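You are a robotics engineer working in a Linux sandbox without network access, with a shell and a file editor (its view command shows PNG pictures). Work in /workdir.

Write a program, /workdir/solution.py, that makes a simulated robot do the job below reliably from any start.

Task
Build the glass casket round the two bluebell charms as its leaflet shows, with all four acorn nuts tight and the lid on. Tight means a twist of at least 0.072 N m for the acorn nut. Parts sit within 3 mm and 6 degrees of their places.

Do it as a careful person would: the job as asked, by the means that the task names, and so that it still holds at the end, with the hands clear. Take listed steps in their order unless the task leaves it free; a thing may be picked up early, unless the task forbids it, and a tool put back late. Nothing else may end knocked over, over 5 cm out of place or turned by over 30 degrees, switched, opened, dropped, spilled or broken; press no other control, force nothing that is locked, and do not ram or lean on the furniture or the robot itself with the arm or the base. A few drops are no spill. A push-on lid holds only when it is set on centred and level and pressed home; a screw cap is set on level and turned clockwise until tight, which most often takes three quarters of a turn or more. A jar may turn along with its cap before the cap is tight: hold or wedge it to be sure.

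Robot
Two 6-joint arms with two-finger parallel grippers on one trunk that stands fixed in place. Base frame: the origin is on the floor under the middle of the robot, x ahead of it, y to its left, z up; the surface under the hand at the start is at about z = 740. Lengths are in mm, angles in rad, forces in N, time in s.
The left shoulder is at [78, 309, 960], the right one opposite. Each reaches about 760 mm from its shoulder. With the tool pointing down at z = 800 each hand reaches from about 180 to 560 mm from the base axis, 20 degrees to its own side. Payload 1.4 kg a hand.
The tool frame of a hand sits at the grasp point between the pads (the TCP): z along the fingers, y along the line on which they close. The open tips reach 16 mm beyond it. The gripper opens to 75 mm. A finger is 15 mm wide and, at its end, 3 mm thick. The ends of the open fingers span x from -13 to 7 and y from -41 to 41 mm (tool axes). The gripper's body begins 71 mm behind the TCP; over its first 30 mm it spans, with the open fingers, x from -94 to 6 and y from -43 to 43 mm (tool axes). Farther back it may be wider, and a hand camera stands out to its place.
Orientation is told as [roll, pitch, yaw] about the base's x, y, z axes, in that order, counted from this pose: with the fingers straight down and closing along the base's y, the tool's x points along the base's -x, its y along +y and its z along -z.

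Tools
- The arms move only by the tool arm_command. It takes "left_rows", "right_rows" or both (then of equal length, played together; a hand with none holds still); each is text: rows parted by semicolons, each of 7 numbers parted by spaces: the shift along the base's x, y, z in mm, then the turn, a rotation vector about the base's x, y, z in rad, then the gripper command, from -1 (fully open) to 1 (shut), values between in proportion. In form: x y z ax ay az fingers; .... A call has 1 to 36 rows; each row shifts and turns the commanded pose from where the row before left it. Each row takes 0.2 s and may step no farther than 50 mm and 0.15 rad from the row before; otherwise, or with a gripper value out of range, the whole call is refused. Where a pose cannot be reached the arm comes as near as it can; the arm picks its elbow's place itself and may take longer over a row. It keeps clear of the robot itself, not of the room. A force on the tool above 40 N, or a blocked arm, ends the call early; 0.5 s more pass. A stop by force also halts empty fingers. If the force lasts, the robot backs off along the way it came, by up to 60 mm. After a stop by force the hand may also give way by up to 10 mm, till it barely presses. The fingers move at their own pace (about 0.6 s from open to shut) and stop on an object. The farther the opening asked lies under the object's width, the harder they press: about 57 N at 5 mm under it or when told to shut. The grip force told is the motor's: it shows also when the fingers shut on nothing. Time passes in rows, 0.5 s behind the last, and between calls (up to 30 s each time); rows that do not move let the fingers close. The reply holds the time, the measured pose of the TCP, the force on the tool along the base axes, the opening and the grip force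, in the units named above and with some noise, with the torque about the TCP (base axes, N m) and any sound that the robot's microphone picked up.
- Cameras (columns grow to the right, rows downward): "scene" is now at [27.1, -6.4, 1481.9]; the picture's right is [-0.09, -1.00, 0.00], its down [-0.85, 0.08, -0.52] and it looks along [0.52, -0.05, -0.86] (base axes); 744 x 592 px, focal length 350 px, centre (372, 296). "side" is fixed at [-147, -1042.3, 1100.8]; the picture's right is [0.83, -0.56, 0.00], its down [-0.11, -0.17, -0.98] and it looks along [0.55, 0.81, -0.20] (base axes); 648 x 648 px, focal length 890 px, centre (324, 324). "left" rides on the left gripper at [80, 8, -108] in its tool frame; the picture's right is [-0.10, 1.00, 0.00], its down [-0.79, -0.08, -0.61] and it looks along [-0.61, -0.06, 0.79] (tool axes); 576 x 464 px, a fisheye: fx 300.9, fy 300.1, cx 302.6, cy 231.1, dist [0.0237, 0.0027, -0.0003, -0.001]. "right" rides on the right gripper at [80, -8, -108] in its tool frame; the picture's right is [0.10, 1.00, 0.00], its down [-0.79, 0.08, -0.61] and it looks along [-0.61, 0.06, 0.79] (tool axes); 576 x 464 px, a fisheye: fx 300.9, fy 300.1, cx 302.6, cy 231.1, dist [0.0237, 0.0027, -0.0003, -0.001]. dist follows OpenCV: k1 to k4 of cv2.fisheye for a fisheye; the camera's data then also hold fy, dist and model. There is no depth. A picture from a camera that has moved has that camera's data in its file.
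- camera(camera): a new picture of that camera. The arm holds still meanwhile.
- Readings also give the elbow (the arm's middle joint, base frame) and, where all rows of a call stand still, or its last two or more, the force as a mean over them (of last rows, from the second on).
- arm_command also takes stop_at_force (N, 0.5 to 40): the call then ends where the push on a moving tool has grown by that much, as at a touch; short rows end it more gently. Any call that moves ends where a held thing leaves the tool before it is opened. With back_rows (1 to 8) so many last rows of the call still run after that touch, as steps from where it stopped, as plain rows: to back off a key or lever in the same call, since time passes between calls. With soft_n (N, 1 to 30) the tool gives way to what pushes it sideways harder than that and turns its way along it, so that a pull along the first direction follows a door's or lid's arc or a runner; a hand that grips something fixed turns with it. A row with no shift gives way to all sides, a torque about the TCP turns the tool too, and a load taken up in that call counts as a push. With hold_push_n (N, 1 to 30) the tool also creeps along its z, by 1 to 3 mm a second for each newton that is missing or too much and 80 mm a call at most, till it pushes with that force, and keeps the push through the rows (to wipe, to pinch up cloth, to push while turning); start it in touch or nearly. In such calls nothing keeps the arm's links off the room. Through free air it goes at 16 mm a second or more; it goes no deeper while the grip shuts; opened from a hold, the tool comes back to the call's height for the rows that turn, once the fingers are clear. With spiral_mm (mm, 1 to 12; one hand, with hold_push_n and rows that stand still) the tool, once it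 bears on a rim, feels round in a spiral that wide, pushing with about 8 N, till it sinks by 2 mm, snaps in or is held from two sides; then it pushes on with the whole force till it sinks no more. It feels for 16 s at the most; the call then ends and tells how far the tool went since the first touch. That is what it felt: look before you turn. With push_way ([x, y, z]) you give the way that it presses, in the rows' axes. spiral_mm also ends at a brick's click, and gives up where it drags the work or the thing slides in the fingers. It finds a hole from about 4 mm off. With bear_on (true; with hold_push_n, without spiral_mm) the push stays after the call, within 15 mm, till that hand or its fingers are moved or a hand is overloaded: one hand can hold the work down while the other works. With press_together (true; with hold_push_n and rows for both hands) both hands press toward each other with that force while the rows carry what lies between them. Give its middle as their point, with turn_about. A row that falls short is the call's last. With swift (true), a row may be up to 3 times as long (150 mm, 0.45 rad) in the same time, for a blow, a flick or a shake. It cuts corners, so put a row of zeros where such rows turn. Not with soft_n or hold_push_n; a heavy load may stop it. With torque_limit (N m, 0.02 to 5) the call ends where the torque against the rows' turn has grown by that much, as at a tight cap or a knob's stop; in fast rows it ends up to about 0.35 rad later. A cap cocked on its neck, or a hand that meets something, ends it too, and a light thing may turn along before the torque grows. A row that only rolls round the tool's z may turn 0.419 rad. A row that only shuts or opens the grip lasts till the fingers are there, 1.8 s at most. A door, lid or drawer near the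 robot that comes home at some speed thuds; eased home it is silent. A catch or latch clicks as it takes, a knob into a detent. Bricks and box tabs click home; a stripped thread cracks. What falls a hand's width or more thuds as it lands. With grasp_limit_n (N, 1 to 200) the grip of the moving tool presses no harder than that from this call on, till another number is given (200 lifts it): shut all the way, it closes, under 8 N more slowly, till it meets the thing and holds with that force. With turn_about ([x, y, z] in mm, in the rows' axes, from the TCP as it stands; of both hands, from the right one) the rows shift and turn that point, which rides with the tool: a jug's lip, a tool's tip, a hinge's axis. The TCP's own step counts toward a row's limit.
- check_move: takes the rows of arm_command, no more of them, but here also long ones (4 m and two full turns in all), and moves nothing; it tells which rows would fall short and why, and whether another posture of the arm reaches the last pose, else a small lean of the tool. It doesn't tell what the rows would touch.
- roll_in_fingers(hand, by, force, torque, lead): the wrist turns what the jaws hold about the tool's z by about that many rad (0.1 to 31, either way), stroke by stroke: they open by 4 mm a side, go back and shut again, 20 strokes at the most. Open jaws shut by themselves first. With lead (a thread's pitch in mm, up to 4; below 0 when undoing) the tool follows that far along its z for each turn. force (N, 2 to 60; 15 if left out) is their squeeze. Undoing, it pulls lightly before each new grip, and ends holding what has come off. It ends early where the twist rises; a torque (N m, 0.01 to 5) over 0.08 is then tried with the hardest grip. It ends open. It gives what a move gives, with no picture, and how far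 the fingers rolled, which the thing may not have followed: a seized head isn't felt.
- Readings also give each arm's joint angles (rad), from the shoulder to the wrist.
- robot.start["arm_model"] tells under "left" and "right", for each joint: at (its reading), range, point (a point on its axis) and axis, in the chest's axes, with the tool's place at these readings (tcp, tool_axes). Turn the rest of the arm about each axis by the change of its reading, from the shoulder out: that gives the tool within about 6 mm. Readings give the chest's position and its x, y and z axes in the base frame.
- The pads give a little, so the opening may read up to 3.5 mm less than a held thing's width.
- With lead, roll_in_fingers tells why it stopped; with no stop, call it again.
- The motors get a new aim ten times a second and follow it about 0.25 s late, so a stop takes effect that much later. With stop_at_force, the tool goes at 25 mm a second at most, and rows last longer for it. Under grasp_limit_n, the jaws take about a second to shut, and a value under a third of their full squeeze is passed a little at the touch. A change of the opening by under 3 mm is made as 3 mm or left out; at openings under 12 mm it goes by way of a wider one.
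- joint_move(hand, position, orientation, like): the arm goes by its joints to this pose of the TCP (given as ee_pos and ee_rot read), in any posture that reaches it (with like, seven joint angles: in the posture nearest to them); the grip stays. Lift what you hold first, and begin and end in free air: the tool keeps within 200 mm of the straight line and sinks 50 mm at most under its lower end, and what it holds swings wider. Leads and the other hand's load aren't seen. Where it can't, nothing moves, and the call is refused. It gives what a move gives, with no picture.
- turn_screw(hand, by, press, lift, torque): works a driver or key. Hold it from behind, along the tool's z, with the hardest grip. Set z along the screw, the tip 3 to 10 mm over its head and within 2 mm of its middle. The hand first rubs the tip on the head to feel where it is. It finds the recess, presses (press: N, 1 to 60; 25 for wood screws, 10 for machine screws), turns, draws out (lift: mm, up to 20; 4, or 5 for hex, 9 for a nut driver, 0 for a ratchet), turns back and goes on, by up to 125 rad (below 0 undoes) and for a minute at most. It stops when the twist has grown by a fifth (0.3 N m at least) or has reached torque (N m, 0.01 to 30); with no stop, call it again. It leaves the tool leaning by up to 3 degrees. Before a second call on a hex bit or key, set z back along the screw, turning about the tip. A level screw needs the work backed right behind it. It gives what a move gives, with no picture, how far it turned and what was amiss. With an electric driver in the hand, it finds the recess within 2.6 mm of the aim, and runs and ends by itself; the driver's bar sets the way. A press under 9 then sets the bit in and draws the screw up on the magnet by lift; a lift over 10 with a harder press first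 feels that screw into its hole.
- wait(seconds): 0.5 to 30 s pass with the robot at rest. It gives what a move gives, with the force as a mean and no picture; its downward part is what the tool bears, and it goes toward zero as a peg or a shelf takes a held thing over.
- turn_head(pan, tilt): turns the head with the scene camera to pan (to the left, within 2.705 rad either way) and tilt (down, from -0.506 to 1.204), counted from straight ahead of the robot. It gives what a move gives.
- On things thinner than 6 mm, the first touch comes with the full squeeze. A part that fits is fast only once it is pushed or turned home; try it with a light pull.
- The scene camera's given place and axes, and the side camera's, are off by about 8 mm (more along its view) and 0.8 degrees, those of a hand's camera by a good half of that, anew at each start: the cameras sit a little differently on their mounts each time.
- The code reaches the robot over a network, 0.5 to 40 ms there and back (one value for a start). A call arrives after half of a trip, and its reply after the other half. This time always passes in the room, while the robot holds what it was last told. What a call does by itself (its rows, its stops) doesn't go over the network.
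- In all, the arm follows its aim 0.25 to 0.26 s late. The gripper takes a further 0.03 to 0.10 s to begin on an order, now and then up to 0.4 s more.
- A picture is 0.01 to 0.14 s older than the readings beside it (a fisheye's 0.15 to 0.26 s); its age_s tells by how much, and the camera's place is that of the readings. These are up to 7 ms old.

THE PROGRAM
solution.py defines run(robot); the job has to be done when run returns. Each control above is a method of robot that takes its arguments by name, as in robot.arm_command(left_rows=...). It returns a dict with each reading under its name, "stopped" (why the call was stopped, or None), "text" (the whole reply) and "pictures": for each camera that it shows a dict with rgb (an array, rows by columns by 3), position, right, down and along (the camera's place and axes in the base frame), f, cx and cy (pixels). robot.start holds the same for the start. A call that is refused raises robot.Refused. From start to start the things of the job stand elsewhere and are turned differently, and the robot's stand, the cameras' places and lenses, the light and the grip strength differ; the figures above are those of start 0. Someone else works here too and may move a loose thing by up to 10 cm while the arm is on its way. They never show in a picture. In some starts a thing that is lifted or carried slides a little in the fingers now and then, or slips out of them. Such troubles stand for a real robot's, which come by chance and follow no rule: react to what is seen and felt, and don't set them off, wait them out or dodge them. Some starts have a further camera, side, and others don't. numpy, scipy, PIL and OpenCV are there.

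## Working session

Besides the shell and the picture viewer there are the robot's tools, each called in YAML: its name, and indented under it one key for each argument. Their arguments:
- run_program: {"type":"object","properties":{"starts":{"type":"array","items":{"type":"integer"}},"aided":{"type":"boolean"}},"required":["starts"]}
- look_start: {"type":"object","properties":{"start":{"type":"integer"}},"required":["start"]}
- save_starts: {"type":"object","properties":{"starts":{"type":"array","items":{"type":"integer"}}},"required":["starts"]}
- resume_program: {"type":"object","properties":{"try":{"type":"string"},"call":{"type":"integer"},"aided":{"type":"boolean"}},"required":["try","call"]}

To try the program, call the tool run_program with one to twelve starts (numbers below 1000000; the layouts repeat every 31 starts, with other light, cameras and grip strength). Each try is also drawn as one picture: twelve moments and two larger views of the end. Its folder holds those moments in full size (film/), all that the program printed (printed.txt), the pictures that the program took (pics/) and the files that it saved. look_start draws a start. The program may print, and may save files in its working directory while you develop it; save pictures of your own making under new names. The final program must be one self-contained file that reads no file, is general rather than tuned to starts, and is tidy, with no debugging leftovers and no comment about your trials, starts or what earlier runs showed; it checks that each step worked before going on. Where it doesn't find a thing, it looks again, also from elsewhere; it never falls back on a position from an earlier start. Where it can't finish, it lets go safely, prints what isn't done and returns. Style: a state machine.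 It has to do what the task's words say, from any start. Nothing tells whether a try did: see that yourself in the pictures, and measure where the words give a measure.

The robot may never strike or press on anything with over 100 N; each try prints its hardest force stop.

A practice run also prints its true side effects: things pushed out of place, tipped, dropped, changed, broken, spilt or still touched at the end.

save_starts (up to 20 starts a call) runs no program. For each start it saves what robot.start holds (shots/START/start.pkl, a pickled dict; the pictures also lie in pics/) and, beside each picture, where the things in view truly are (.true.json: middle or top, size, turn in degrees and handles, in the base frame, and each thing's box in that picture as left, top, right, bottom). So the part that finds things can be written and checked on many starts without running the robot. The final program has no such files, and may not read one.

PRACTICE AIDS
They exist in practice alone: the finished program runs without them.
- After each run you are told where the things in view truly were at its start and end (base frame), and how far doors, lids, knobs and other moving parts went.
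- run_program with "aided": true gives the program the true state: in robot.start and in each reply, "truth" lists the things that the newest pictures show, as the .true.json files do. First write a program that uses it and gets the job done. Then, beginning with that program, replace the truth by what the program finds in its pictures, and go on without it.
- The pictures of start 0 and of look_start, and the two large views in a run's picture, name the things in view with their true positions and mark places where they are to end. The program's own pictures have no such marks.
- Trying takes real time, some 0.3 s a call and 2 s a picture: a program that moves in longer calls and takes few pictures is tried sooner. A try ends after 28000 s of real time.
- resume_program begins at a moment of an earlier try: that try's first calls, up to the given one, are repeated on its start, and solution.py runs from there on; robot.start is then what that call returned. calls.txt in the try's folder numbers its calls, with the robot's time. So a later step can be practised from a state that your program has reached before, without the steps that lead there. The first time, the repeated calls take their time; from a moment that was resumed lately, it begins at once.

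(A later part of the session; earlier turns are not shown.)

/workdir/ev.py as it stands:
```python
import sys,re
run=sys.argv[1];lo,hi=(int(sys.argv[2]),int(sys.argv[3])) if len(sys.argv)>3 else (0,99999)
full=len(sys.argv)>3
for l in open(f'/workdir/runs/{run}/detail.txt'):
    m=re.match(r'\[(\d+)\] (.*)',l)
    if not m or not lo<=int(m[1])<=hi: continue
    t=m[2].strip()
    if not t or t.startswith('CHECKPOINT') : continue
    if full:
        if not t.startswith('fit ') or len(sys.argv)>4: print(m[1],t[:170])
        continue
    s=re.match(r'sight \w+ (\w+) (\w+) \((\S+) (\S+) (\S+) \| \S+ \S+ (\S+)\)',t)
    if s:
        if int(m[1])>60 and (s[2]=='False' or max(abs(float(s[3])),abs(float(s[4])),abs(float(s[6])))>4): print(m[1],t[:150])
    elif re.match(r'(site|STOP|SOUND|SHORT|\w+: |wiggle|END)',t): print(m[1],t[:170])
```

```bash
cd /workdir && ls -la --time-style=full-iso runs/046_*/detail.txt runs/046_*/log.pkl | awk '{print $5,$7,$9}'; grep -h "site\b" runs/046_*/detail.txt; grep -h "take .*pane" runs/046_start146/detail.txt; du -sh runs; df -h . | tail -1; ls shots | wc -l
```

```text
49891 12:36:52.501462126 runs/046_start125/detail.txt
55171 13:09:33.169684741 runs/046_start129/detail.txt
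53467 12:38:57.690443104 runs/046_start131/detail.txt
45902 12:34:13.553320450 runs/046_start138/detail.txt
48719 12:35:18.524674797 runs/046_start142/detail.txt
45922 12:41:14.012585228 runs/046_start145/detail.txt
23535 11:36:18.233593475 runs/046_start146/detail.txt
36343130 11:36:18.220785019 runs/046_start146/log.pkl
57365 12:41:29.724927981 runs/046_start147/detail.txt
27689 11:41:31.522298711 runs/046_start148/detail.txt
44738 12:32:54.701583950 runs/046_start152/detail.txt
49168 12:44:57.891799634 runs/046_start153/detail.txt
20191 11:27:25.808522510 runs/046_start154/detail.txt
16061758 11:27:25.800765560 runs/046_start154/log.pkl
[102] site (370.0 0.0 740.0 yaw -90.0 slant 0.0) 14.42
[96] site (340.0 -60.0 740.0 yaw -120.0 slant 0.0) 34.55
[80] site (370.0 10.0 740.0 yaw 90.0 slant 0.0) 6.18
[74] site (370.0 10.0 740.0 yaw -90.0 slant 0.0) 14.18
[76] site (330.0 20.0 740.0 yaw -90.0 slant 0.0) 4.64
[88] site (330.0 -20.0 740.0 yaw 90.0 slant 0.0) 5.09
[75] site (370.0 -40.0 740.0 yaw 105.0 slant 0.0) 31.25
[74] site (330.0 0.0 740.0 yaw 90.0 slant 0.0) 8.0
[76] site (370.0 10.0 740.0 yaw 90.0 slant 0.0) 15.78
[76] site (370.0 10.0 740.0 yaw -90.0 slant 0.0) 10.18
[82] site (330.0 -30.0 740.0 yaw 90.0 slant 0.0) 14.59
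[287] take long pane left tilt 40 cost 6.98 (648.2 196.8 748.0 yaw -163.5 slant 0.0) -> (333.4 -51.4 752.0 yaw 104.3 slant 0.0)
[342] take short pane left tilt 35 cost 6.11 (641.2 241.6 748.0 yaw -164.5 slant 0.0) -> (354.4 11.4 751.6 yaw -165.9 slant 0.0)
[374] take short pane left tilt 45 cost 8.26 (666.6 149.1 748.4 yaw -164.4 slant 0.0) -> (383.2 -98.4 751.4 yaw -165.7 slant 0.0)
[466] take short pane right tilt 0 cost 0.03 (387.5 -99.9 766.4 yaw -161.4 slant 0.6) -> (387.3 -100.2 751.7 yaw -161.5 slant 0.0)
1.2G	runs
/dev/vda        252G  2.9G   79G   4% /
31
```

```bash
cd /workdir && for r in runs/046_*; do echo "== $r"; grep -E "inspect|not in its place|not where|missed|wiggle|bears|cannot" $r/detail.txt | grep -v "inspect .*pane\|inspect cushion" | cut -c1-110; done
```

```text
== runs/046_start125
[274]    inspect charm 0.53 184 (-0.16 -0.68 -0.50 | -0.34 -0.01 -1.60)
[402]    inspect charm 0.48 184 (-0.69 -1.15 -0.44 | -1.13 1.54 -2.43)
[720]    inspect rim 0.55 391 (-5.16 -0.42 0.55 | -0.05 -0.23 -0.01)
[720] fit_rim: the rim is not in its place
[774]    inspect rim 0.61 376 (-0.83 1.29 -0.05 | 0.48 0.07 -0.75)
[2029]    inspect lid 0.5 241 (0.73 -0.39 -0.48 | 0.32 0.06 -0.26)
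== runs/046_start129
[250]    inspect charm 0.57 184 (0.31 -0.70 0.84 | -4.67 -0.03 -0.16)
[250] fit_charms: the charm is not in its place
[285]    inspect charm 0.56 184 (-0.53 0.46 -0.57 | -0.02 -0.27 0.02)
[285] fit_charms: the charm cannot be raked
[289] fit_charms: the charm cannot be raked
[364]    inspect charm 0.6 184 (-0.33 -0.52 -0.81 | -0.12 -0.23 0.01)
[656]    inspect rim 0.62 382 (0.07 1.36 -0.44 | 0.41 0.30 0.27)
[2447]    inspect lid 0.56 241 (-0.02 -0.18 -0.51 | 0.12 -0.04 0.21)
== runs/046_start131
[237]    inspect charm 0.54 184 (-0.80 1.50 -0.02 | 0.66 0.87 1.66)
[237] fit_charms: the charm is not in its place
[271]    inspect charm 0.55 184 (-0.11 -0.82 1.55 | -3.82 3.49 -1.56)
[271] fit_charms: the charm is not in its place
[311]    inspect charm 0.49 184 (-0.44 -1.20 1.41 | -3.76 1.24 7.98)
[311] fit_charms: the charm is not in its place
[371]    inspect charm 0.5 184 (0.44 0.06 -0.38 | 0.51 0.00 -2.69)
[397] fit_charms: the charm is not where it was
[446]    inspect charm 0.58 184 (0.41 0.13 -0.54 | 0.43 -1.41 -3.53)
[664] gather_nuts: the nut cannot be raked
[736]    wiggle 1.63 (1.98 1.24 1.63 | 0.71 -1.26 0.59)
[739]    wiggle 1.03 (3.81 4.48 1.03 | 1.19 -1.64 0.79)
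[768]    inspect rim 0.56 403 (0.00 -1.79 -0.47 | 0.13 -0.08 0.75)
[2079]    inspect lid 0.42 243 (-0.63 0.41 -0.73 | -0.06 0.35 -0.13)
== runs/046_start138
[254]    inspect charm 0.56 184 (0.63 0.27 -0.58 | 0.18 -0.62 -0.88)
[288]    inspect charm 0.6 184 (1.04 -0.68 -0.52 | 0.26 -0.70 5.18)
[288] fit_charms: the charm is not in its place
[316]    inspect charm 0.51 184 (0.30 0.90 -0.47 | -0.79 -0.50 0.49)
[601]    inspect rim 0.63 369 (-0.62 -0.32 0.08 | 0.13 -0.03 -0.06)
[1885]    inspect lid 0.47 237 (-0.02 0.33 -0.49 | 0.03 -0.01 -0.15)
== runs/046_start142
[205]    inspect charm 0.55 184 (0.07 -0.54 -0.43 | -0.41 -0.09 -1.01)
[248]    inspect charm 0.56 184 (0.26 -0.19 -0.73 | -0.19 0.16 -1.39)
[516]    inspect rim 0.6 364 (-0.40 -0.22 1.49 | -0.32 0.05 -0.06)
[526] fit_nuts: the nut was missed by the fingers
[872] fit_nuts: the nut is not where it was
[1940]    inspect lid 0.45 238 (-0.35 -0.85 -0.56 | -0.63 -0.18 0.18)
== runs/046_start145
[190]    inspect charm 0.59 184 (0.13 0.88 -0.62 | 0.09 1.03 0.09)
[265]    inspect charm 0.57 184 (1.25 0.65 0.93 | 0.22 -4.81 0.46)
[265] fit_charms: the charm is not in its place
[294]    inspect charm 0.57 184 (0.47 -0.56 -0.07 | -1.00 -1.48 1.85)
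[589]    inspect rim 0.59 370 (-0.09 0.12 0.05 | -0.49 0.01 -0.07)
[1986]    inspect lid 0.49 239 (0.33 0.18 -0.28 | -0.35 0.05 -0.03)
== runs/046_start146
[219]    inspect charm 0.56 184 (-0.40 0.19 -0.53 | -0.10 -0.34 0.17)
[271]    bears 22.45
[287]    inspect charm 0.65 184 (-0.77 -0.10 -0.96 | -0.17 -0.09 1.86)
[466] fit_panes: the short pane is not in its place
[475] fit_panes: the short pane was missed by the fingers
== runs/046_start147
[198]    inspect charm 0.54 184 (0.47 1.24 1.09 | 5.09 0.13 -0.80)
[198] fit_charms: the charm is not in its place
[233]    inspect charm 0.56 184 (0.07 0.52 0.76 | 0.06 4.63 -0.24)
[233] fit_charms: the charm is not in its place
[293]    inspect charm 0.54 184 (1.28 -0.17 -0.64 | -0.10 0.54 0.14)
[325]    inspect charm 0.54 184 (-0.11 0.52 -0.63 | 1.58 0.40 -0.61)
[325] fit_charms: the charm is not in its place
[379]    inspect charm 0.52 184 (2.54 1.18 -0.48 | -0.41 -0.83 1.81)
[379] fit_charms: the charm is not in its place
[432]    inspect charm 0.54 184 (-1.00 -0.14 -0.54 | -0.23 0.78 -0.18)
[675]    inspect rim 0.63 380 (4.20 1.88 0.32 | -0.09 0.09 0.28)
[675] fit_rim: the rim is not in its place
[725]    wiggle 5.9 (0.42 -0.36 5.90 | 0.17 -0.55 -0.29)
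[728]    wiggle 5.71 (0.44 0.47 5.71 | 0.42 -0.99 -0.31)
[756]    wiggle 5.16 (0.93 -1.17 5.16 | -1.35 -0.90 -0.02)
[759]    wiggle 4.79 (1.20 -0.83 4.79 | -1.50 -1.19 0.08)
[790]    inspect rim 0.61 378 (1.04 -0.49 0.25 | 0.05 -0.34 0.20)
[2074]    inspect lid 0.47 239 (0.34 0.65 -0.28 | -0.09 -0.17 0.04)
== runs/046_start148
[160] fit_cushion: the cushion is not where it was
[255]    inspect charm 0.56 184 (-0.42 -0.93 0.84 | -4.98 -0.13 -2.21)
[255] fit_charms: the charm is not in its place
[290]    inspect charm 0.5 184 (-0.71 0.81 -0.58 | 0.04 -0.12 -0.69)
[378]    inspect charm 0.52 184 (0.00 -1.14 1.23 | -5.08 -0.13 1.46)
[378] fit_charms: the charm is not in its place
[409]    inspect charm 0.49 184 (0.17 0.07 -0.55 | -1.07 -0.40 0.63)
[621] gather_nuts: the nut cannot be raked
[627] gather_nuts: the nut cannot be raked
[631] gather_nuts: the nut cannot be raked
[635] gather_nuts: the nut cannot be raked
[639] gather_nuts: the nut cannot be raked
[644] gather_nuts: the nut cannot be raked
== runs/046_start152
[212]    inspect charm 0.52 184 (-0.32 -0.64 -0.44 | -0.18 -0.36 -0.12)
[271]    inspect charm 0.54 184 (0.86 -0.38 -0.58 | -0.17 0.22 1.72)
[531]    inspect rim 0.55 405 (-4.92 -0.10 0.41 | -0.22 0.06 0.07)
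[531] fit_rim: the rim is not in its place
[593]    inspect rim 0.63 376 (0.96 0.12 -0.95 | 0.19 -0.07 0.08)
[1800]    inspect lid 0.51 240 (0.39 -0.22 -0.87 | 0.26 0.30 -0.22)
== runs/046_start153
[220]    inspect charm 0.58 184 (-0.32 -0.78 -0.98 | -0.06 -0.63 0.25)
[277] fit_charms: the charm is not where it was
[412]    inspect charm 0.58 184 (-0.64 -0.32 -0.94 | 0.22 0.28 0.49)
[682]    inspect rim 0.59 382 (-0.34 0.19 -0.06 | -0.00 -0.01 -0.17)
[1121] fit_nuts: the nut is not where it was
[2133]    inspect lid 0.51 238 (0.63 -0.48 -0.31 | 0.09 0.01 0.20)
== runs/046_start154
```

```bash
cd /workdir && f(){ echo "== $1"; python3 ev.py $1 $2 $3 | grep -v "STATE" | cut -c1-170; }; f 046_start125 690 775; f 046_start152 505 535; f 046_start147 650 700; cat src/f_sight.py
```

```text
== 046_start125
691 hold rim 0.59 154 (-0.07 -0.00 0.14 | 0.04 -0.04 0.04) 0.6 154 (0.00 0.01 -0.00 | 0.00 0.00 -0.00)
691 sight right base True (-0.33 -0.55 -0.24 | 0.00 0.00 -0.09) 16 16
691 miss [  3.3    0.66 -15.93] [ 0.36 -0.22 -0.16]
702 hold rim 0.6 154 (-0.06 -0.06 0.14 | -0.16 0.05 -0.03) 0.6 154 (0.01 0.01 -0.01 | -0.00 -0.00 -0.00)
702 sight right base True (0.25 0.30 0.17 | 0.00 0.00 0.07) 16 16
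702 miss [ 0.24 -0.23 -1.43] [-0.08  0.02 -0.08]
706 entry -1.12 (-0.06 -0.02 -1.12 | 0.13 -0.13 0.05)
713 end -1.26 (-0.03 0.34 -1.26 | 0.24 -0.25 -0.03)
718 sight right base True (-0.99 0.19 -0.20 | 0.00 0.00 0.60) None 20
720 sight right base True (0.96 -4.88 -0.20 | 0.00 0.00 -0.63) 20 20
720 inspect rim 0.55 391 (-5.16 -0.42 0.55 | -0.05 -0.23 -0.01)
720 fit_rim: the rim is not in its place
720 take rim left tilt 0 cost 0.0 (368.8 -0.5 798.3 yaw 89.1 slant 0.2) -> (369.1 -5.7 797.7 yaw 89.1 slant 0.0)
724 sight left base True (-0.23 -0.44 -0.48 | 0.00 0.00 0.13) 20 20
724 confirm rim 0.57 (0.60 0.38 -0.09 | 0.15 -0.19 -0.14)
734 hold rim 0.53 160 (0.57 0.09 0.18 | -0.14 -0.12 -0.02) 0.54 160 (0.00 -0.00 0.00 | 0.00 0.01 0.00)
734 sight left base True (0.07 5.08 0.84 | 0.00 0.00 -0.18) None 21
736 hold rim 0.55 160 (0.14 0.01 -0.02 | 0.05 -0.00 -0.02) 0.55 160 (0.05 -0.04 -0.10 | -0.09 -0.03 -0.04)
736 sight left base True (0.37 -0.48 0.22 | 0.00 0.00 -0.09) 21 21
736 miss [  3.7    2.49 -17.54] [ 0.23 -0.17  0.05]
747 hold rim 0.5 158 (0.07 -0.25 -0.14 | -0.09 0.14 -0.09) 0.5 158 (-0.00 0.00 0.00 | 0.00 0.00 0.00)
747 sight left base True (-0.46 0.45 -0.07 | 0.00 0.00 0.03) 21 21
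747 miss [ 1.51 -0.51  2.41] [-0.26 -0.18 -0.03]
751 hold rim 0.53 160 (-0.03 0.11 0.07 | 0.12 -0.08 0.08) 0.53 160 (0.03 -0.02 -0.05 | -0.01 0.01 -0.01)
751 sight left base True (0.17 0.60 -0.04 | 0.00 0.00 0.12) 21 21
751 miss [-0.23  0.81  0.12] [ 0.11 -0.2   0.07]
755 hold rim 0.48 160 (-0.03 -0.00 0.02 | -0.00 -0.00 0.01) 0.49 160 (0.06 -0.03 -0.10 | -0.05 0.02 -0.04)
755 sight left base True (0.50 0.08 0.02 | 0.00 0.00 -0.06) 21 21
755 miss [ 0.34  0.04 -0.32] [0.06 0.04 0.02]
761 entry -2.41 (-0.63 0.38 -2.41 | -0.57 -0.31 -0.00)
767 end -1.18 (0.84 -0.35 -1.18 | -0.63 -0.53 0.06)
772 sight left base True (-1.09 -0.35 -0.17 | 0.00 0.00 -0.11) None 22
774 sight left base True (-0.16 -0.61 -0.24 | 0.00 0.00 0.98) 22 22
774 inspect rim 0.61 376 (-0.83 1.29 -0.05 | 0.48 0.07 -0.75)
== 046_start152
513 hold rim 0.6 154 (0.02 0.03 0.03 | -0.03 -0.01 -0.07) 0.6 154 (-0.00 0.00 -0.00 | 0.00 0.00 0.00)
513 sight right base True (0.05 0.79 0.09 | 0.00 0.00 0.03) 15 15
513 miss [-0.04  0.29  0.72] [-0.05 -0.19 -0.05]
518 entry -3.38 (-0.15 -0.04 -3.38 | 0.16 -0.29 0.20)
524 end -1.3 (0.08 -0.24 -1.30 | 0.21 -0.50 0.20)
529 sight right base True (-0.47 -0.07 -0.33 | 0.00 0.00 -0.08) None 17
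531 sight right base True (0.41 -4.68 0.06 | 0.00 0.00 0.29) 17 17
531 inspect rim 0.55 405 (-4.92 -0.10 0.41 | -0.22 0.06 0.07)
531 fit_rim: the rim is not in its place
531 take rim left tilt 0 cost 0.0 (370.8 9.0 798.3 yaw 90.0 slant 0.2) -> (370.9 4.1 797.9 yaw 89.9 slant 0.0)
534 sight left base False (0.00 0.00 0.00 | 0.00 0.00 0.00) 17 17
534 rough base 0.85 (-6.50 5.50 0.00 | 0.00 0.00 0.72)
534 sight left base True (1.89 0.21 0.01 | 0.00 0.00 0.04) 17 17
534 confirm rim 0.5 (-1.72 0.09 -0.30 | -0.20 0.11 -0.06)
== 046_start147
658 hold rim 0.53 155 (-0.03 -0.04 -0.01 | 0.02 0.03 -0.07) 0.53 155 (-0.00 -0.00 0.00 | 0.00 0.00 0.00)
658 sight right base True (-0.72 -0.36 -0.01 | 0.00 0.00 0.00) 24 24
658 miss [-0.49 -0.19  0.01] [ 0.18 -0.01 -0.21]
662 entry -1.66 (-0.20 0.30 -1.66 | 0.14 -0.21 0.15)
668 end -0.97 (0.10 0.22 -0.97 | 0.14 -0.21 0.06)
673 sight right base True (-0.08 0.42 0.06 | 0.00 0.00 0.02) None 25
675 sight right base True (1.59 -4.71 -0.10 | 0.00 0.00 -0.12) 25 25
675 inspect rim 0.63 380 (4.20 1.88 0.32 | -0.09 0.09 0.28)
675 fit_rim: the rim is not in its place
675 take rim left tilt 0 cost 0.0 (326.8 1.4 798.5 yaw 90.2 slant 0.1) -> (328.7 -2.8 798.2 yaw 89.9 slant 0.0)
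678 sight left base True (-1.22 4.60 -0.02 | 0.00 0.00 -0.18) 25 25
678 confirm rim 0.4 (1.89 -0.27 -0.19 | 0.06 0.67 0.22)
686 hold rim 0.35 158 (0.55 -0.26 -0.49 | -0.00 -0.68 0.41) 0.35 158 (0.01 0.00 -0.02 | 0.00 -0.01 -0.01)
686 sight left base True (0.40 0.16 -0.14 | 0.00 0.00 0.20) None 26
688 hold rim 0.43 150 (0.31 0.05 -1.03 | 1.87 -0.51 0.22) 0.43 150 (0.04 -0.04 -0.03 | 0.10 0.06 0.05)
688 sight left base True (-0.15 0.33 0.14 | 0.00 0.00 0.18) 26 26
688 miss [  0.67  -2.12 -15.93] [ 0.61 -2.37  0.49]
699 hold rim 0.38 149 (0.33 -0.10 -0.08 | 0.88 -0.67 -0.15) 0.41 149 (-0.61 -0.26 0.65 | -1.74 -0.63 -1.05)
699 sight left base True (-0.61 0.31 -0.18 | 0.00 0.00 -0.20) 26 26
699 miss [-0.69  0.3  -0.59] [ 0.77 -0.79 -0.22]


# ---------------------------------------------------------------- finding the large parts again

def in_sight(view, thing, share=0.55, within=300):
    eye = apply(inv(thing.pose), view.pose[:3, 3])
    return norm(eye) < within and len(edge_pixels(view, thing.shape, thing.pose)[0]) > share * len(thing.shape.edges(eye)[0])


RESTING = (20, 20, 0.2, 0.002, 0.002, 0.15)
LEVEL, NEARLY_LEVEL = (20, 20, 0.5, 0.004, 0.004, 0.15), (20, 20, 3, 0.02, 0.02, 0.15)
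PLATES = ("base", "cushion", "rack", "rim board", "nut board")


def facing(view, T):
    """How squarely the camera sees a flat part: 0 for edge-on."""
    return abs(T[:3, 2] @ unit(T[:3, 3] - view.pose[:3, 3]))


def rest_level(T):
    return TABLE + RIM_REST * (T[2, 3] > TABLE + 8)


def rests(kind, T):
    """Whether a large part at that pose stands level on the table, or the rim on its board."""
    return slant(T) < 3 * DEG and abs(T[2, 3] - (rest_level(T) if kind == "rim" else TABLE)) < 6


def chart_of(scene, view, but=(), margin=3, plates=False):
    """The chart of a picture, with the things in `but` left out, or all of them but their flat tops."""
    bodies = [body for thing in but if thing.kind not in ("wall", "guard") for body in thing.bodies(plates and thing.kind in PLATES)]
    return Chart(view.without(*bodies, margin=margin), GRID[scene.free_around(GRID) > 15])


def past_load(view):
    """The view without what the hand holds."""
    return view if view.arm.held is None else view.without(*view.arm.held.bodies())


def fit_standing(view, shape, T, span):
    """Fits a shape that stands about level, within `span` pixels of pose T."""
    guesses = [moved(T, np.r_[0, 0, 0, 0, 0, turn]) for turn in np.arange(-3, 4) * 0.03]
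    free = search(view, shape, T, span)
    starts = [T] + slide(view, shape, guesses, span, True)[:4] + ([] if free.pose is None else [levelled(free.pose)])
    fits = sorted((refine([view], shape, start, LEVEL, 4, T) for start in starts), key=lambda fit: -fit.score)
    return best(refine([view], shape, fit.pose, NEARLY_LEVEL, 3) for fit in fits[:3]), free


def sight(rig, view, thing, span=12, least=0.3, within=0, turn=0.25):
    """Fits a part that stands level on the table or its board, and learns from it. Tells whether it was found.

    With `within`, the part is first sought by its colours that far around.
    """
    shape, guess, clear = thing.shape, thing.pose, past_load(view)
    if within:
        rough = chart_of(rig.scene, clear).locate(paint_of(thing), guess, within, turn)
        say('   rough', thing.kind, rough.score, dif(guess, rough.pose))
        if rough.score < 0.25:
            return False
        guess = rough.pose
    fit = fit_standing(clear, shape, guess, span)[0] if rig.calibrated else search(clear, shape, guess, span)
    say('   fit', thing.kind, fit.score, fit.count, fit.pose is not None and dif(guess, fit.pose))
    if fit.score < least or slant(fit.pose) > 12 * DEG or rig.calibrated and not rests(thing.kind, fit.pose):
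        return False
    thing.anchor = rig.learn(view, fit, rest_level(guess), thing.anchor)
    for other in rig.scene.things:
        if other.anchor is not None:
            other.put(flat(*rig.anchors[other.anchor]))
    clear.pose = view.pose
    thing.put(levelled(refine([clear], shape, fit.pose, RESTING, 3, thing.pose).pose))
    return True


def register(view, thing, lifted=False):
    """Takes the camera's pose from a large part in the picture."""
    standing, free = fit_standing(past_load(view), thing.shape, thing.pose, 8)
    fit = free if lifted and free.score > standing.score + 0.02 else standing
    if fit.score < 0.25:
        raise Lost(thing)
    view.pose = thing.pose @ inv(fit.pose) @ view.pose


def pane_offset(view, pane):
    """How far along its length a held pane is from its supposed pose, by the corners of the end that faces the camera."""
    end, offsets = np.sign(apply(inv(pane.pose), view.pose[:3, 3])[0]), np.arange(-4, 4.1, 0.2)

    def contrast(z, ways, distances):
        corners = np.array([[(end * pane.solids[0, 1, 0] + x, y, z) for y in (-0.6, 0, 0.6)] for x in offsets])
        uv, colours = view.pixel(apply(pane.pose, corners)), []
        for way in ways:
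            step = view.pixel(apply(pane.pose, corners + 0.3 * way)) - uv
            colours.append(np.mean([view.sample(uv + d * step / norm(step, axis=2, keepdims=True)) for d in distances], (0, 2)))
        return 1 - 40 / (norm(colours[0] - colours[1], axis=1) + 40)

    merit = contrast(PANE_HEIGHT, (np.array([-end, 0, 0]), -UP), (0.7, 1.2)) + 0.5 * contrast(0, (UP, -UP), (0.7, 1.5, 2.5))
    return 0.8 * offsets[np.argmax(merit * np.exp(-offsets ** 2 / 12.5))]


def fit_anyhow(scene, view, thing, place):
    """A large part near that place, level or leaning on other things."""
    chart, tilts = chart_of(scene, view), np.arange(-60, 61, 12) * DEG
    rough = [chart.locate(paint_of(thing), flat(*place[:2], TABLE + z, 0), 110, np.pi / 2) for z in range(0, 61, 12)]
    starts = [fit.pose @ shift(z=6) @ pose(rz(turn) @ rot((a, b, 0))) @ shift(z=-6) for fit in sorted(rough, key=lambda fit: -fit.score)[:3]
              for a, b, turn in itertools.product(tilts, tilts, (-0.12, 0, 0.12))]
    fits = [refine([view], thing.shape, T) for T in slide(view, thing.shape, starts, 22)[:25]]
    for level in (TABLE, TABLE + RIM_REST)[:1 + (thing.kind == "rim")]:
        start = chart.locate(paint_of(thing), flat(*place[:2], level, 0), 110, np.pi / 2).pose
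        fits.append(fit_standing(view, thing.shape, start, 14)[0])
    base = scene.one("base")
    return best(fit for fit in fits if fit.pose is not None and fit.pose[2, 3] > TABLE - 6 and fit.count > 50
                and (thing is base or base.distance(apply(fit.pose, thing.skin())).min() > -4))


CALIBRATION_VIEWS = ((0, 0.3, 0, 130), (-0.9, 0.1, 0.2, 110), (-1.8, 0, -0.2, 90), (-0.7, 0.7, 0, 80), (0, -0.4, 0.1, 80),
                     (0.6, 0.6, -0.1, 90), (1.8, 0.1, 0.2, 90), (1.0, -0.3, -0.2, 80), (0, 0, 0, 70))


def calibrate(rig, arm, things):
    """Looks at known parts from many sides, to learn the arm's errors and its camera's seat."""
    things = sorted(things, key=lambda thing: arm.distance(thing.place))
    views = []
    for k, (turn, tilt, lean, distance) in enumerate(CALIBRATION_VIEWS):
        target = things[0] if tilt < 0 else things[k % len(things)]
        arm.travel(arm.viewpoint(target.place + (0, 0, 15), turn, tilt, lean, distance + 40 * (k < 2)))
        views.append(arm.look())
        if k == 1:
            arm.find_mount(views)
        for view in views if k == 1 else views[-1:] if k > 1 else ():
            for thing in things:
                view.pose = arm.true(view.q, view.slack) @ arm.mount
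                if in_sight(view, thing):
                    sight(rig, view, thing, 15, within=70 * (k < 3 or thing.anchor is None))
    arm.find_mount(views)
```

```bash
cd /workdir && f(){ echo "== $1"; python3 ev.py $1 $2 $3 | grep -v "STATE" | cut -c1-170; }; f 046_start142 516 545; f 046_start142 845 890; f 046_start153 1095 1140; f 046_start129 285 300;  f 046_start131 655 700; cat src/j_nuts.py
```

```text
== 046_start142
516 sight right base True (0.35 -0.21 0.26 | 0.00 0.00 -0.48) 17 17
516 inspect rim 0.6 364 (-0.40 -0.22 1.49 | -0.32 0.05 -0.06)
516 take nut right tilt 45 cost 8.27 (510.5 -251.3 754.5 yaw -158.3 slant 90.0) -> (328.0 -192.0 741.1 yaw 80.0 slant 10.0)
518 confirm nut 0.73 [-0.77  0.08 -1.47]
518 refit nut 1.18 (-2.24 -0.16 0.00 | -0.00 0.00 1.29)
523 touch 0.23 (4.49 0.36 0.23 | 0.33 -1.37 0.23)
526 fit_nuts: the nut was missed by the fingers
530 review lid 0.97 0.97 (-0.50 -2.00 0.00 | 0.00 0.00 -0.38)
530 review base 0.85 0.85 (-5.50 1.00 0.00 | 0.00 0.00 -0.33)
530 review rack 0.81 0.81 (0.00 0.00 0.00 | 0.00 0.00 0.69)
530 overview 0 [('nut', array([ 533., -296.])), ('charm', array([ 515., -262.]))]
532 study r charm 0.12 (524.3 -282.9 748.0 yaw 120.4 slant 0.0) [ 533. -296.]
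532 study r nut 1.14 (532.7 -294.1 754.5 yaw 106.4 slant 90.0) [ 533. -296.]
534 study r charm 0.13 (535.1 -278.8 748.0 yaw 132.9 slant 0.0) [ 531. -287.]
534 study r nut 1.13 (533.2 -294.5 754.5 yaw 106.7 slant 90.0) [ 531. -287.]
534 take nut left tilt 0 cost 2.74 (405.2 4.8 746.4 yaw -5.1 slant 90.0) -> (321.0 156.0 746.5 yaw 0.0 slant 90.0)
537 confirm nut 0.6 [ 0.11  0.57 -0.  ]
537 refit nut 0.9 (0.76 0.67 0.00 | 0.00 0.00 3.39)
542 touch -0.75 (-1.04 0.42 -0.75 | 0.10 0.15 -0.14)
== 046_start142
846 stroke 0.03 11.8 [1.  0.2 3.4]
851 sight right base True (0.01 0.13 0.28 | 0.00 0.00 0.16) None 30
856 stroke 0.03 11.8 [ 0.9 -0.2  4. ]
862 sight right base True (-0.08 0.44 -0.05 | 0.00 0.00 -0.04) None 31
867 stroke 0.06 11.8 [2.6 0.7 2.7]
869 take nut right tilt -35 cost 7.2 (536.4 -287.1 754.5 yaw 106.1 slant 90.0) -> (328.0 -192.0 740.5 yaw 40.0 slant 5.0)
872 confirm nut -0.43 [ 0. -0. -0.]
872 fit_nuts: the nut is not where it was
875 review lid 0.97 0.97 (-1.00 -2.00 0.00 | 0.00 0.00 -0.03)
875 review base 0.85 0.85 (-5.50 0.00 0.00 | 0.00 0.00 -1.10)
875 review rack 0.82 0.82 (0.00 0.00 0.00 | 0.00 0.00 0.69)
875 overview 0 [('charm', array([ 515., -262.]))]
877 study r charm 0.17 (508.8 -248.7 746.2 yaw -27.0 slant 24.2) [ 518. -251.]
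877 study r nut 1.23 (525.1 -246.7 746.4 yaw -157.1 slant 90.0) [ 518. -251.]
879 study r charm 0.11 (526.9 -243.4 740.0 yaw -36.1 slant 0.0) [ 519. -249.]
879 study r nut 1.22 (526.2 -246.0 746.4 yaw -159.3 slant 90.0) [ 519. -249.]
879 take nut right tilt 0 cost 19.17 (526.2 -246.0 746.4 yaw -159.3 slant 90.0) -> (328.0 -199.0 746.5 yaw 90.0 slant 90.0)
881 confirm nut 0.76 [-0.61 -0.47 -0.26]
881 refit nut 1.24 (-0.78 -0.07 0.00 | -0.00 0.00 2.46)
886 touch -0.28 (-0.48 0.50 -0.28 | -0.03 -0.17 0.18)
== 046_start153
1096 stroke 0.04 11.6 [ 0.4 -1.1  3.9]
1101 sight right base True (0.29 -0.18 0.01 | 0.00 0.00 0.17) None 38
1105 stroke 0.03 11.6 [-0.1 -0.6  4.7]
1111 sight right base True (-0.60 0.28 0.06 | 0.00 0.00 -0.08) None 39
1117 stroke 0.01 11.6 [ 0.4 -0.8  4.3]
1121 study r nut -0.29 (578.5 -186.4 754.5 yaw -69.6 slant 90.0) [ 584. -195.]
1121 fit_nuts: the nut is not where it was
1124 review lid 0.99 0.99 (-6.50 -7.00 0.00 | 0.00 0.00 -0.69)
1124 review base 0.82 0.82 (-7.00 -5.00 0.00 | 0.00 0.00 -0.33)
1124 review rack 0.68 0.68 (-0.50 5.00 0.00 | 0.00 0.00 0.33)
1124 overview 0 [('nut', array([ 539., -222.]))]
1126 study r charm 0.15 (530.4 -212.7 740.0 yaw -32.2 slant 0.0) [ 540. -214.]
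1126 study r nut 1.33 (538.5 -221.8 754.5 yaw 85.6 slant 90.0) [ 540. -214.]
1128 study r charm 0.11 (548.0 -212.7 748.0 yaw -138.2 slant 0.0) [ 539. -215.]
1128 study r nut 1.29 (538.3 -222.9 754.5 yaw 84.5 slant 90.0) [ 539. -215.]
1128 take nut right tilt 0 cost 3.35 (538.3 -222.9 754.5 yaw 84.5 slant 90.0) -> (334.1 104.5 746.5 yaw 150.0 slant 90.0)
1130 confirm nut 0.84 [-0.56  0.98 -0.52]
1130 refit nut 1.28 (-0.30 1.27 0.00 | 0.00 -0.00 1.54)
1135 touch -0.84 (0.52 -0.99 -0.84 | -0.05 -0.09 -0.20)
== 046_start129
285 sight right base True (0.40 -0.14 0.06 | 0.00 0.00 0.01) 8 8
285 inspect charm 0.56 184 (-0.53 0.46 -0.57 | -0.02 -0.27 0.02)
285 fit_charms: the charm cannot be raked
287 study r charm 0.59 (183.6 -235.5 744.8 yaw 40.7 slant 13.9) [ 182. -234.]
289 study r charm 0.47 (183.8 -235.1 745.3 yaw 37.4 slant 14.2) [ 183. -236.]
289 fit_charms: the charm cannot be raked
291 study r charm 0.57 (183.0 -235.6 740.2 yaw 43.3 slant 0.0) [ 184. -234.]
293 study r charm 0.58 (184.7 -235.0 748.1 yaw 44.4 slant 0.0) [ 183. -236.]
293 take lid right tilt 0 cost 4.71 (280.8 -203.5 740.0 yaw -43.2 slant 0.0) -> (496.0 -156.0 740.0 yaw -133.3 slant 0.0)
296 sight right lid True (-1.10 -0.21 -0.56 | 0.00 0.00 0.05) None 9
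== 046_start131
657 end -1.02 (1.04 -0.13 -1.02 | -0.18 -0.27 0.13)
662 sight left base True (0.01 -0.41 0.26 | 0.00 0.00 0.03) None 21
664 sight left base True (-1.15 0.30 -0.05 | 0.00 0.00 0.46) 21 21
664 inspect short pane 0.4 147 (-1.13 -0.40 0.48 | -0.91 0.53 0.15)
664 gather_nuts: the nut cannot be raked
668 study r nut 1.12 (548.5 -95.9 746.5 yaw -139.9 slant 90.0) [ 545. -100.]
670 study r nut 1.09 (546.9 -99.0 754.5 yaw -138.4 slant 90.0) [ 543. -100.]
670 take nut right tilt 45 cost 8.49 (546.9 -99.0 754.5 yaw -138.4 slant 90.0) -> (376.0 180.0 741.1 yaw 0.0 slant 10.0)
672 confirm nut 0.66 [-1.18  0.05 -1.92]
672 refit nut 1.01 (-2.67 -0.55 0.00 | -0.00 0.00 5.06)
677 touch -1.15 (4.15 1.90 -1.15 | 0.35 -1.07 0.51)
684 down (1.28 2.59 5.72 | 0.80 -0.39 0.19)
691 study l nut 0.82 (378.2 182.2 740.0 yaw 0.0 slant 0.0) [377. 181.]
693 study l nut 0.82 (378.7 182.4 740.0 yaw -0.0 slant 0.0) [378. 182.]
693 take rim right tilt 20 cost 15.54 (583.7 -6.8 757.0 yaw 89.4 slant 0.0) -> (370.2 5.7 798.2 yaw 93.0 slant 0.0)
696 sight right rim True (1.79 3.04 0.23 | 0.00 0.00 0.79) None 22


# ---------------------------------------------------------------- the acorn nuts

NUT_SEAT, THREAD, LEAD = POST_TOP + RIM_THICK, 4.4, 0.7
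NUT_GRIPS = upright_nut_grips([0])
RIM_BARS = [(x, y) for x in (-25, 0, 25) for y in (-37.5, 37.5)] + [(x, y) for x in (-57.5, 57.5) for y in (-8, 8)]
SPINNING_GRIP, TIGHTENING_GRIP, TIGHT = 11, 40, 0.105
FREE_TURNS = 5.7


def stood_up(grip, spots):
    """Poses in which a lying nut, held with this grip, can be let go to stand: upright, or so nearly that it rights itself."""
    for lean in np.arange(0, 21, 5) * DEG:
        T = pose(ry(lean * np.sign(grip.pose[0, 2])), (0, 0, 6.2 * np.sin(lean)))
        if apply(T @ grip.pose, BULK_POINTS)[:, 2].min() > 9:
            for (spot, cost), yaw in itertools.product(spots, np.arange(18) * np.pi / 9):
                yield flat(*spot, TABLE, yaw) @ T, cost + 20 * lean


class Fastener(Gatherer):
    """Stands the nuts up, starts them on their studs, runs them down and tightens them."""

    def stud_place(self, stud):
        return apply(self.base.pose, (*stud, NUT_SEAT))

    def stud_arm(self, stud):
        arm = self.nearest_arm(self.stud_place(stud))
        if not self.stroke_range(arm, stud):
            raise Astray("a stud is out of reach")
        return arm

    def on_stud(self, stud, yaw, height=0.0):
        """Pose of a hand that holds a nut that high over the rim."""
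        return flat(*self.stud_place(stud) + height * UP, yaw) @ NUT_GRIPS[0].pose

    def stroke_range(self, arm, stud):
        """The hand's yaws, in clockwise order, through the longest stroke that it can make round a stud."""
        yaws = arm.azimuth(self.stud_place(stud)) + np.arange(120, -121, -7.5) * DEG
        fine = [min(arm.spare(self.on_stud(stud, yaw, z)) for z in (-5, 27)) > 10
                and self.scene.clearance(placed(arm.side, self.on_stud(stud, yaw), BULK_POINTS), [arm.held]) > 1 for yaw in yaws]
        runs = [[yaw for yaw, _ in run] for good, run in itertools.groupby(zip(yaws, fine), lambda entry: entry[1]) if good]
        return max((run for run in runs if len(run) > 5), key=len, default=[])

    def uprighting(self, nut, arms):
        """A plan that stands a lying nut where one of the arms can take it from straight above."""
        ways = [(0, arm, grip) for arm in arms for grip in NUT_GRIPS[::2]]
        spots = [(T[:2, 3], cost + onward_cost(ways, T)) for T, cost in self.spots(nut, 12, arms)]
        return plan(self, nut, lambda grip: stood_up(grip, spots), UPRIGHTING_GRIPS)

    def laying_ready(self, nut):
        """A plan that lays a lying nut down so that it can be stood up next."""
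        choices = [grip for grip in UPRIGHTING_GRIPS if -0.55 < grip.tilt < 0 or grip.tilt > 0.75]
        poses = self.resting_poses(nut, [(0, arm, grip) for arm in self.arms for grip in choices])[:120]
        return plan(self, nut, [(T, cost + pick_cost(self, Thing("nut", T), [nut], choices)) for T, cost in poses])

    def plan_nut(self, nut, stud):
        """A plan that takes a nut upright to a stud, after standing it up and bringing it near as needed."""
        arm = self.stud_arm(stud)
        start = self.on_stud(stud, self.stroke_range(arm, stud)[1])
        for k in range(7):
            if not nut.studied:
                self.study(nut)
            if stands(nut):
                chosen = plan(self, nut, lambda grip: [(start @ inv(grip.pose), 0)], NUT_GRIPS, [arm])
                if chosen is not None and chosen.cost < 25 + 5 * k:
                    return chosen
                staging = None
            else:
                staging = self.uprighting(nut, [arm]) or self.uprighting(nut, self.arms) or self.laying_ready(nut)
            staging = staging or plan(self, nut, self.resting_poses(nut, arms=[arm])) or plan(self, nut, self.resting_poses(nut))
            if staging is None:
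                self.free(nut)
            else:
                self.shift_to(nut, staging)
        raise Trouble("a nut does not come to stand within reach")

    def turn(self, arm, stud, yaws, height, **options):
        return arm.send([forward(arm.side, arm.motors(self.on_stud(stud, yaw, height))) for yaw in yaws], **options)

    def twist_felt(self, arm):
        return self.reply[arm.name + "_wrist_torque"][2]

    def held_over(self, arm, stud):
        """Looks where the held nut is, counted from its seat on a stud."""
        arm.send([], hold=1)
        view = arm.look()
        register(view, self.base, lifted=True)
        return (view.pose @ inv(arm.mount) @ arm.hold)[:3, 3] - self.stud_place(stud)

    def start_nut(self, arm, stud):
        """Sets the held nut on its stud and gives it the first stroke. Lets go only where it is seen to be on the stud."""
        nut, yaws = arm.held, self.stroke_range(arm, stud)[1:]
        for attempt in range(3):
            seat = inv(self.base.pose) @ self.on_stud(stud, yaws[0]) @ arm.hold
            seat[:3, 3] = (*stud, NUT_SEAT)
            goal = self.line_up(arm, seat, THREAD + 4 + 2 * attempt, 0.5)
            height = THREAD + press_down(arm, shift(z=THREAD) @ goal, 0, beyond=3)
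            say('   on stud', height, dif(goal, arm.pose))
            axis = shift(*self.stud_place(stud))
            stroke = [axis @ flat(0, 0, height - 7, yaw - yaws[0]) @ inv(axis) @ goal for yaw in yaws]
            arm.send([forward(arm.side, arm.motors(T)) for T in stroke])
            miss, low = self.held_over(arm, stud), arm.pose
            caught = norm(miss[:2]) < 3.5 and height > THREAD - 2.5
            say('   started', miss, caught)
            if not caught:
                arm.rise(8, 4)
                caught = self.held_over(arm, stud)[2] - miss[2] < 3
                say('   pulled', caught, dif(low, arm.pose), arm.push)
                if caught:
                    press_down(arm, low, 0, beyond=1)
            if caught:
                nut.turned, nut.tried, arm.held = yaws[0] - yaws[-1], [], None
                self.base.parts[nut] = flat(*stud, NUT_SEAT, 0)
                self.base.put(self.base.pose)
                self.lift_off(arm, stud, yaws[-1])
                return
            arm.rise(20, 6)
        raise Trouble("a nut does not go on its stud")

    def lift_off(self, arm, stud, yaw):
        arm.grip = 1 - NUT_GRIPS[0].opening / 37.5
        self.turn(arm, stud, [yaw], 1, hold=3)
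        self.turn(arm, stud, [yaw], 27, hold=0)

    def hover(self, arm, stud, yaw):
        """Brings the open hand just above a stud and looks. Tells how far the casket has been shifted and turned."""
        arm.grip = 1 - NUT_GRIPS[0].opening / 37.5
        arm.travel(self.on_stud(stud, yaw, 27))
        arm.regain_aim()
        return self.find_casket(arm)

    def find_casket(self, arm):
        before, view, self.base.anchor = self.base.pose, arm.look(), None
        if not sight(self, view, self.base, 12, 0.25) and not sight(self, view, self.base, within=110, turn=0.8):
            raise Lost(self.base)
        step = between(before, self.base.pose)
        return norm(step[:2]), abs(step[5])

    def regrip(self, arm, nut, stud, yaw, force):
        """From just above a nut on its stud, comes down and shuts the hand on it. Gives the hand's height."""
        height = max(THREAD - LEAD * nut.turned / (2 * np.pi), 0) * 0.5 + 2.8
        arm.glide(self.on_stud(stud, yaw, height + 2), hold=1)
        arm.settle(self.on_stud(stud, yaw, height), (1.5, 1.5, 1.2), 1.0 * DEG, 3)
        arm.relax()
        if not 9 < arm.shut(force) < 16:
            self.lift_off(arm, stud, yaw)
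            raise Lost(nut, "is not on its stud")
        return height

    def run_down(self, nut, stud):
        """Spins a started nut most of the way down with a light grip, unless the casket begins to turn along."""
        arm = self.stud_arm(stud)
        yaws = self.stroke_range(arm, stud)
        while nut.drags < 2 and nut.turned + yaws[0] - yaws[-1] < 2 * np.pi * FREE_TURNS:
            shifted, turned = self.hover(arm, stud, yaws[0])
            if shifted > 12:
                raise Trouble("the casket has been moved")
            if turned > 3 * DEG:
                nut.drags += 1
            else:
                self.turn(arm, stud, yaws, self.regrip(arm, nut, stud, yaws[0], SPINNING_GRIP) - 7)
                say('   stroke', self.twist_felt(arm), arm.gap, arm.force)
                nut.turned += yaws[0] - yaws[-1]
                self.lift_off(arm, stud, yaws[-1])
            yaws = self.stroke_range(arm, stud) or yaws

    def plan_steadying(self, arm, stud, shunned):
        """A short stroke, and a pose in which the other hand's shut fingers bear on the rim well away from it. With their cost."""
        helper, yaws, poses = self.other(arm), self.stroke_range(arm, stud), []
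        strokes = [yaws[i:i + 9] for i in range(0, max(len(yaws) - 8, 1), 2)] if yaws else []
        swept = [cKDTree(np.vstack([limb(arm.side, self.on_stud(stud, yaw, z)) for yaw in stroke[::4] for z in (2, 27)]))
                 for stroke in strokes]
        for (x, y), yaw, lean in itertools.product(RIM_BARS * bool(yaws), np.arange(24) * np.pi / 12, np.arange(-50, 51, 10) * DEG):
            T = hand_pose((0, 0, 0), heading(self.base.pose) + yaw, 0, lean)
            tips = apply(T, [(1, side, 16.5) for side in (-2.5, 2.5)])
            T[:3, 3] = self.stud_place((x, y)) - tips[tips[:, 2].argmin()]
            if norm(stud - (x, y)) > 90 and T[:2, 2] @ unit((self.stud_place(stud) - T[:3, 3])[:2]) > 0.3:
                askew = abs(np.cos(yaw) if abs(y) > 30 else np.sin(yaw))
                cost = reach_cost(helper, T) + 5 * askew + max(120 - norm(stud - (x, y)), 0) / 4
                poses.append((cost + 15 * shunned.count((arm, (x, y))), (x, y), T))
        chosen = (np.inf, None, None, None)
        for cost, bar, T in sorted(poses, key=lambda entry: entry[0]):
            if cost >= chosen[0]:
                break
            points = np.vstack([limb(helper.side, shift(z=z) @ T) for z in (0, 40)])
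            apart = [tree.query(points)[0].min() for tree in swept]
            cost += max(110 - max(apart), 0) / 3 + room_cost(helper, T, 0, self.scene.one("rim"))
            if max(apart) > 33 and cost < chosen[0]:
                chosen = (cost, strokes[np.argmax(apart)], bar, inv(self.base.pose) @ T)
        return chosen

    def plan_tightening(self, nut, stud):
        """Which arm turns, through which yaws, and where the other one bears on the casket. What failed before is shunned."""
        cost, yaws, bar, bearing, arm = min(((*self.plan_steadying(arm, stud, nut.tried), arm) for arm in self.arms), key=lambda way: way[0])
        if cost == np.inf:
            raise Astray("no way to steady the casket")
        say('   steady', arm.name[0], stud, bar, round(cost))
        return arm, yaws, bar, bearing

    def steady(self, helper, bearing):
        """Sets the shut fingers on the rim and bears down."""
        helper.grip = 1.0
        helper.travel(above(helper, self.base.pose @ bearing, 40))
        sight(self, helper.look(), self.base, 12, 0.25)
        helper.settle(shift(z=10) @ self.base.pose @ bearing, (1.5, 1.5, 3), 1.5 * DEG, 4)
        self.base.anchor = None
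        miss = press_down(helper, self.base.pose @ bearing, 3, beyond=4)
        say('   helper', miss, dif(self.base.pose @ bearing, helper.pose), helper.force)
        if abs(miss) > 3.5:
            raise Trouble("the %s hand misses the rim" % helper.name)

    def tighten(self, nut, stud):
        """Turns a nut in small steps until it is felt to be tight, while the other hand holds the casket down."""
        arm, yaws, bar, bearing = self.plan_tightening(nut, stud)
        helper, (shifted, turned) = self.other(arm), self.hover(arm, stud, yaws[0])
        if shifted > 12 or turned > 6 * DEG:
            raise Trouble("the casket has been moved")
        nut.tried.append((arm, bar))
        arm.busy = helper.busy = True
        self.steady(helper, bearing)
        drag, start = [], self.base.pose
        for yaw in yaws:
            self.turn(arm, stud, [yaw], 27)
            drag.append(self.twist_felt(arm))
        say('   drag', np.round(drag, 3))
        tight = TIGHT + max(np.median(drag[1:]), 0.025)
        for _ in range(50):
            self.turn(arm, stud, yaws[::-1], 27)
            self.find_casket(arm)
            slip = between(start, self.base.pose)
            if norm(slip[:2]) > 12 or abs(slip[5]) > 8 * DEG:
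                raise Trouble("the casket slips from under the %s hand" % helper.name)
            height, felt = self.regrip(arm, nut, stud, yaws[0], TIGHTENING_GRIP), []
            for yaw in yaws:
                self.turn(arm, stud, [yaw], height - 5)
                felt.append(self.twist_felt(arm))
                if len(felt) > 2 and min(felt[-2:]) > tight:
                    break
            say('   felt', felt, arm.gap)
            self.lift_off(arm, stud, yaw)
            if min(felt[-2:]) > tight:
                helper.rise(40)
                arm.busy = helper.busy = False
                return
        raise Trouble("a nut does not get tight")
```

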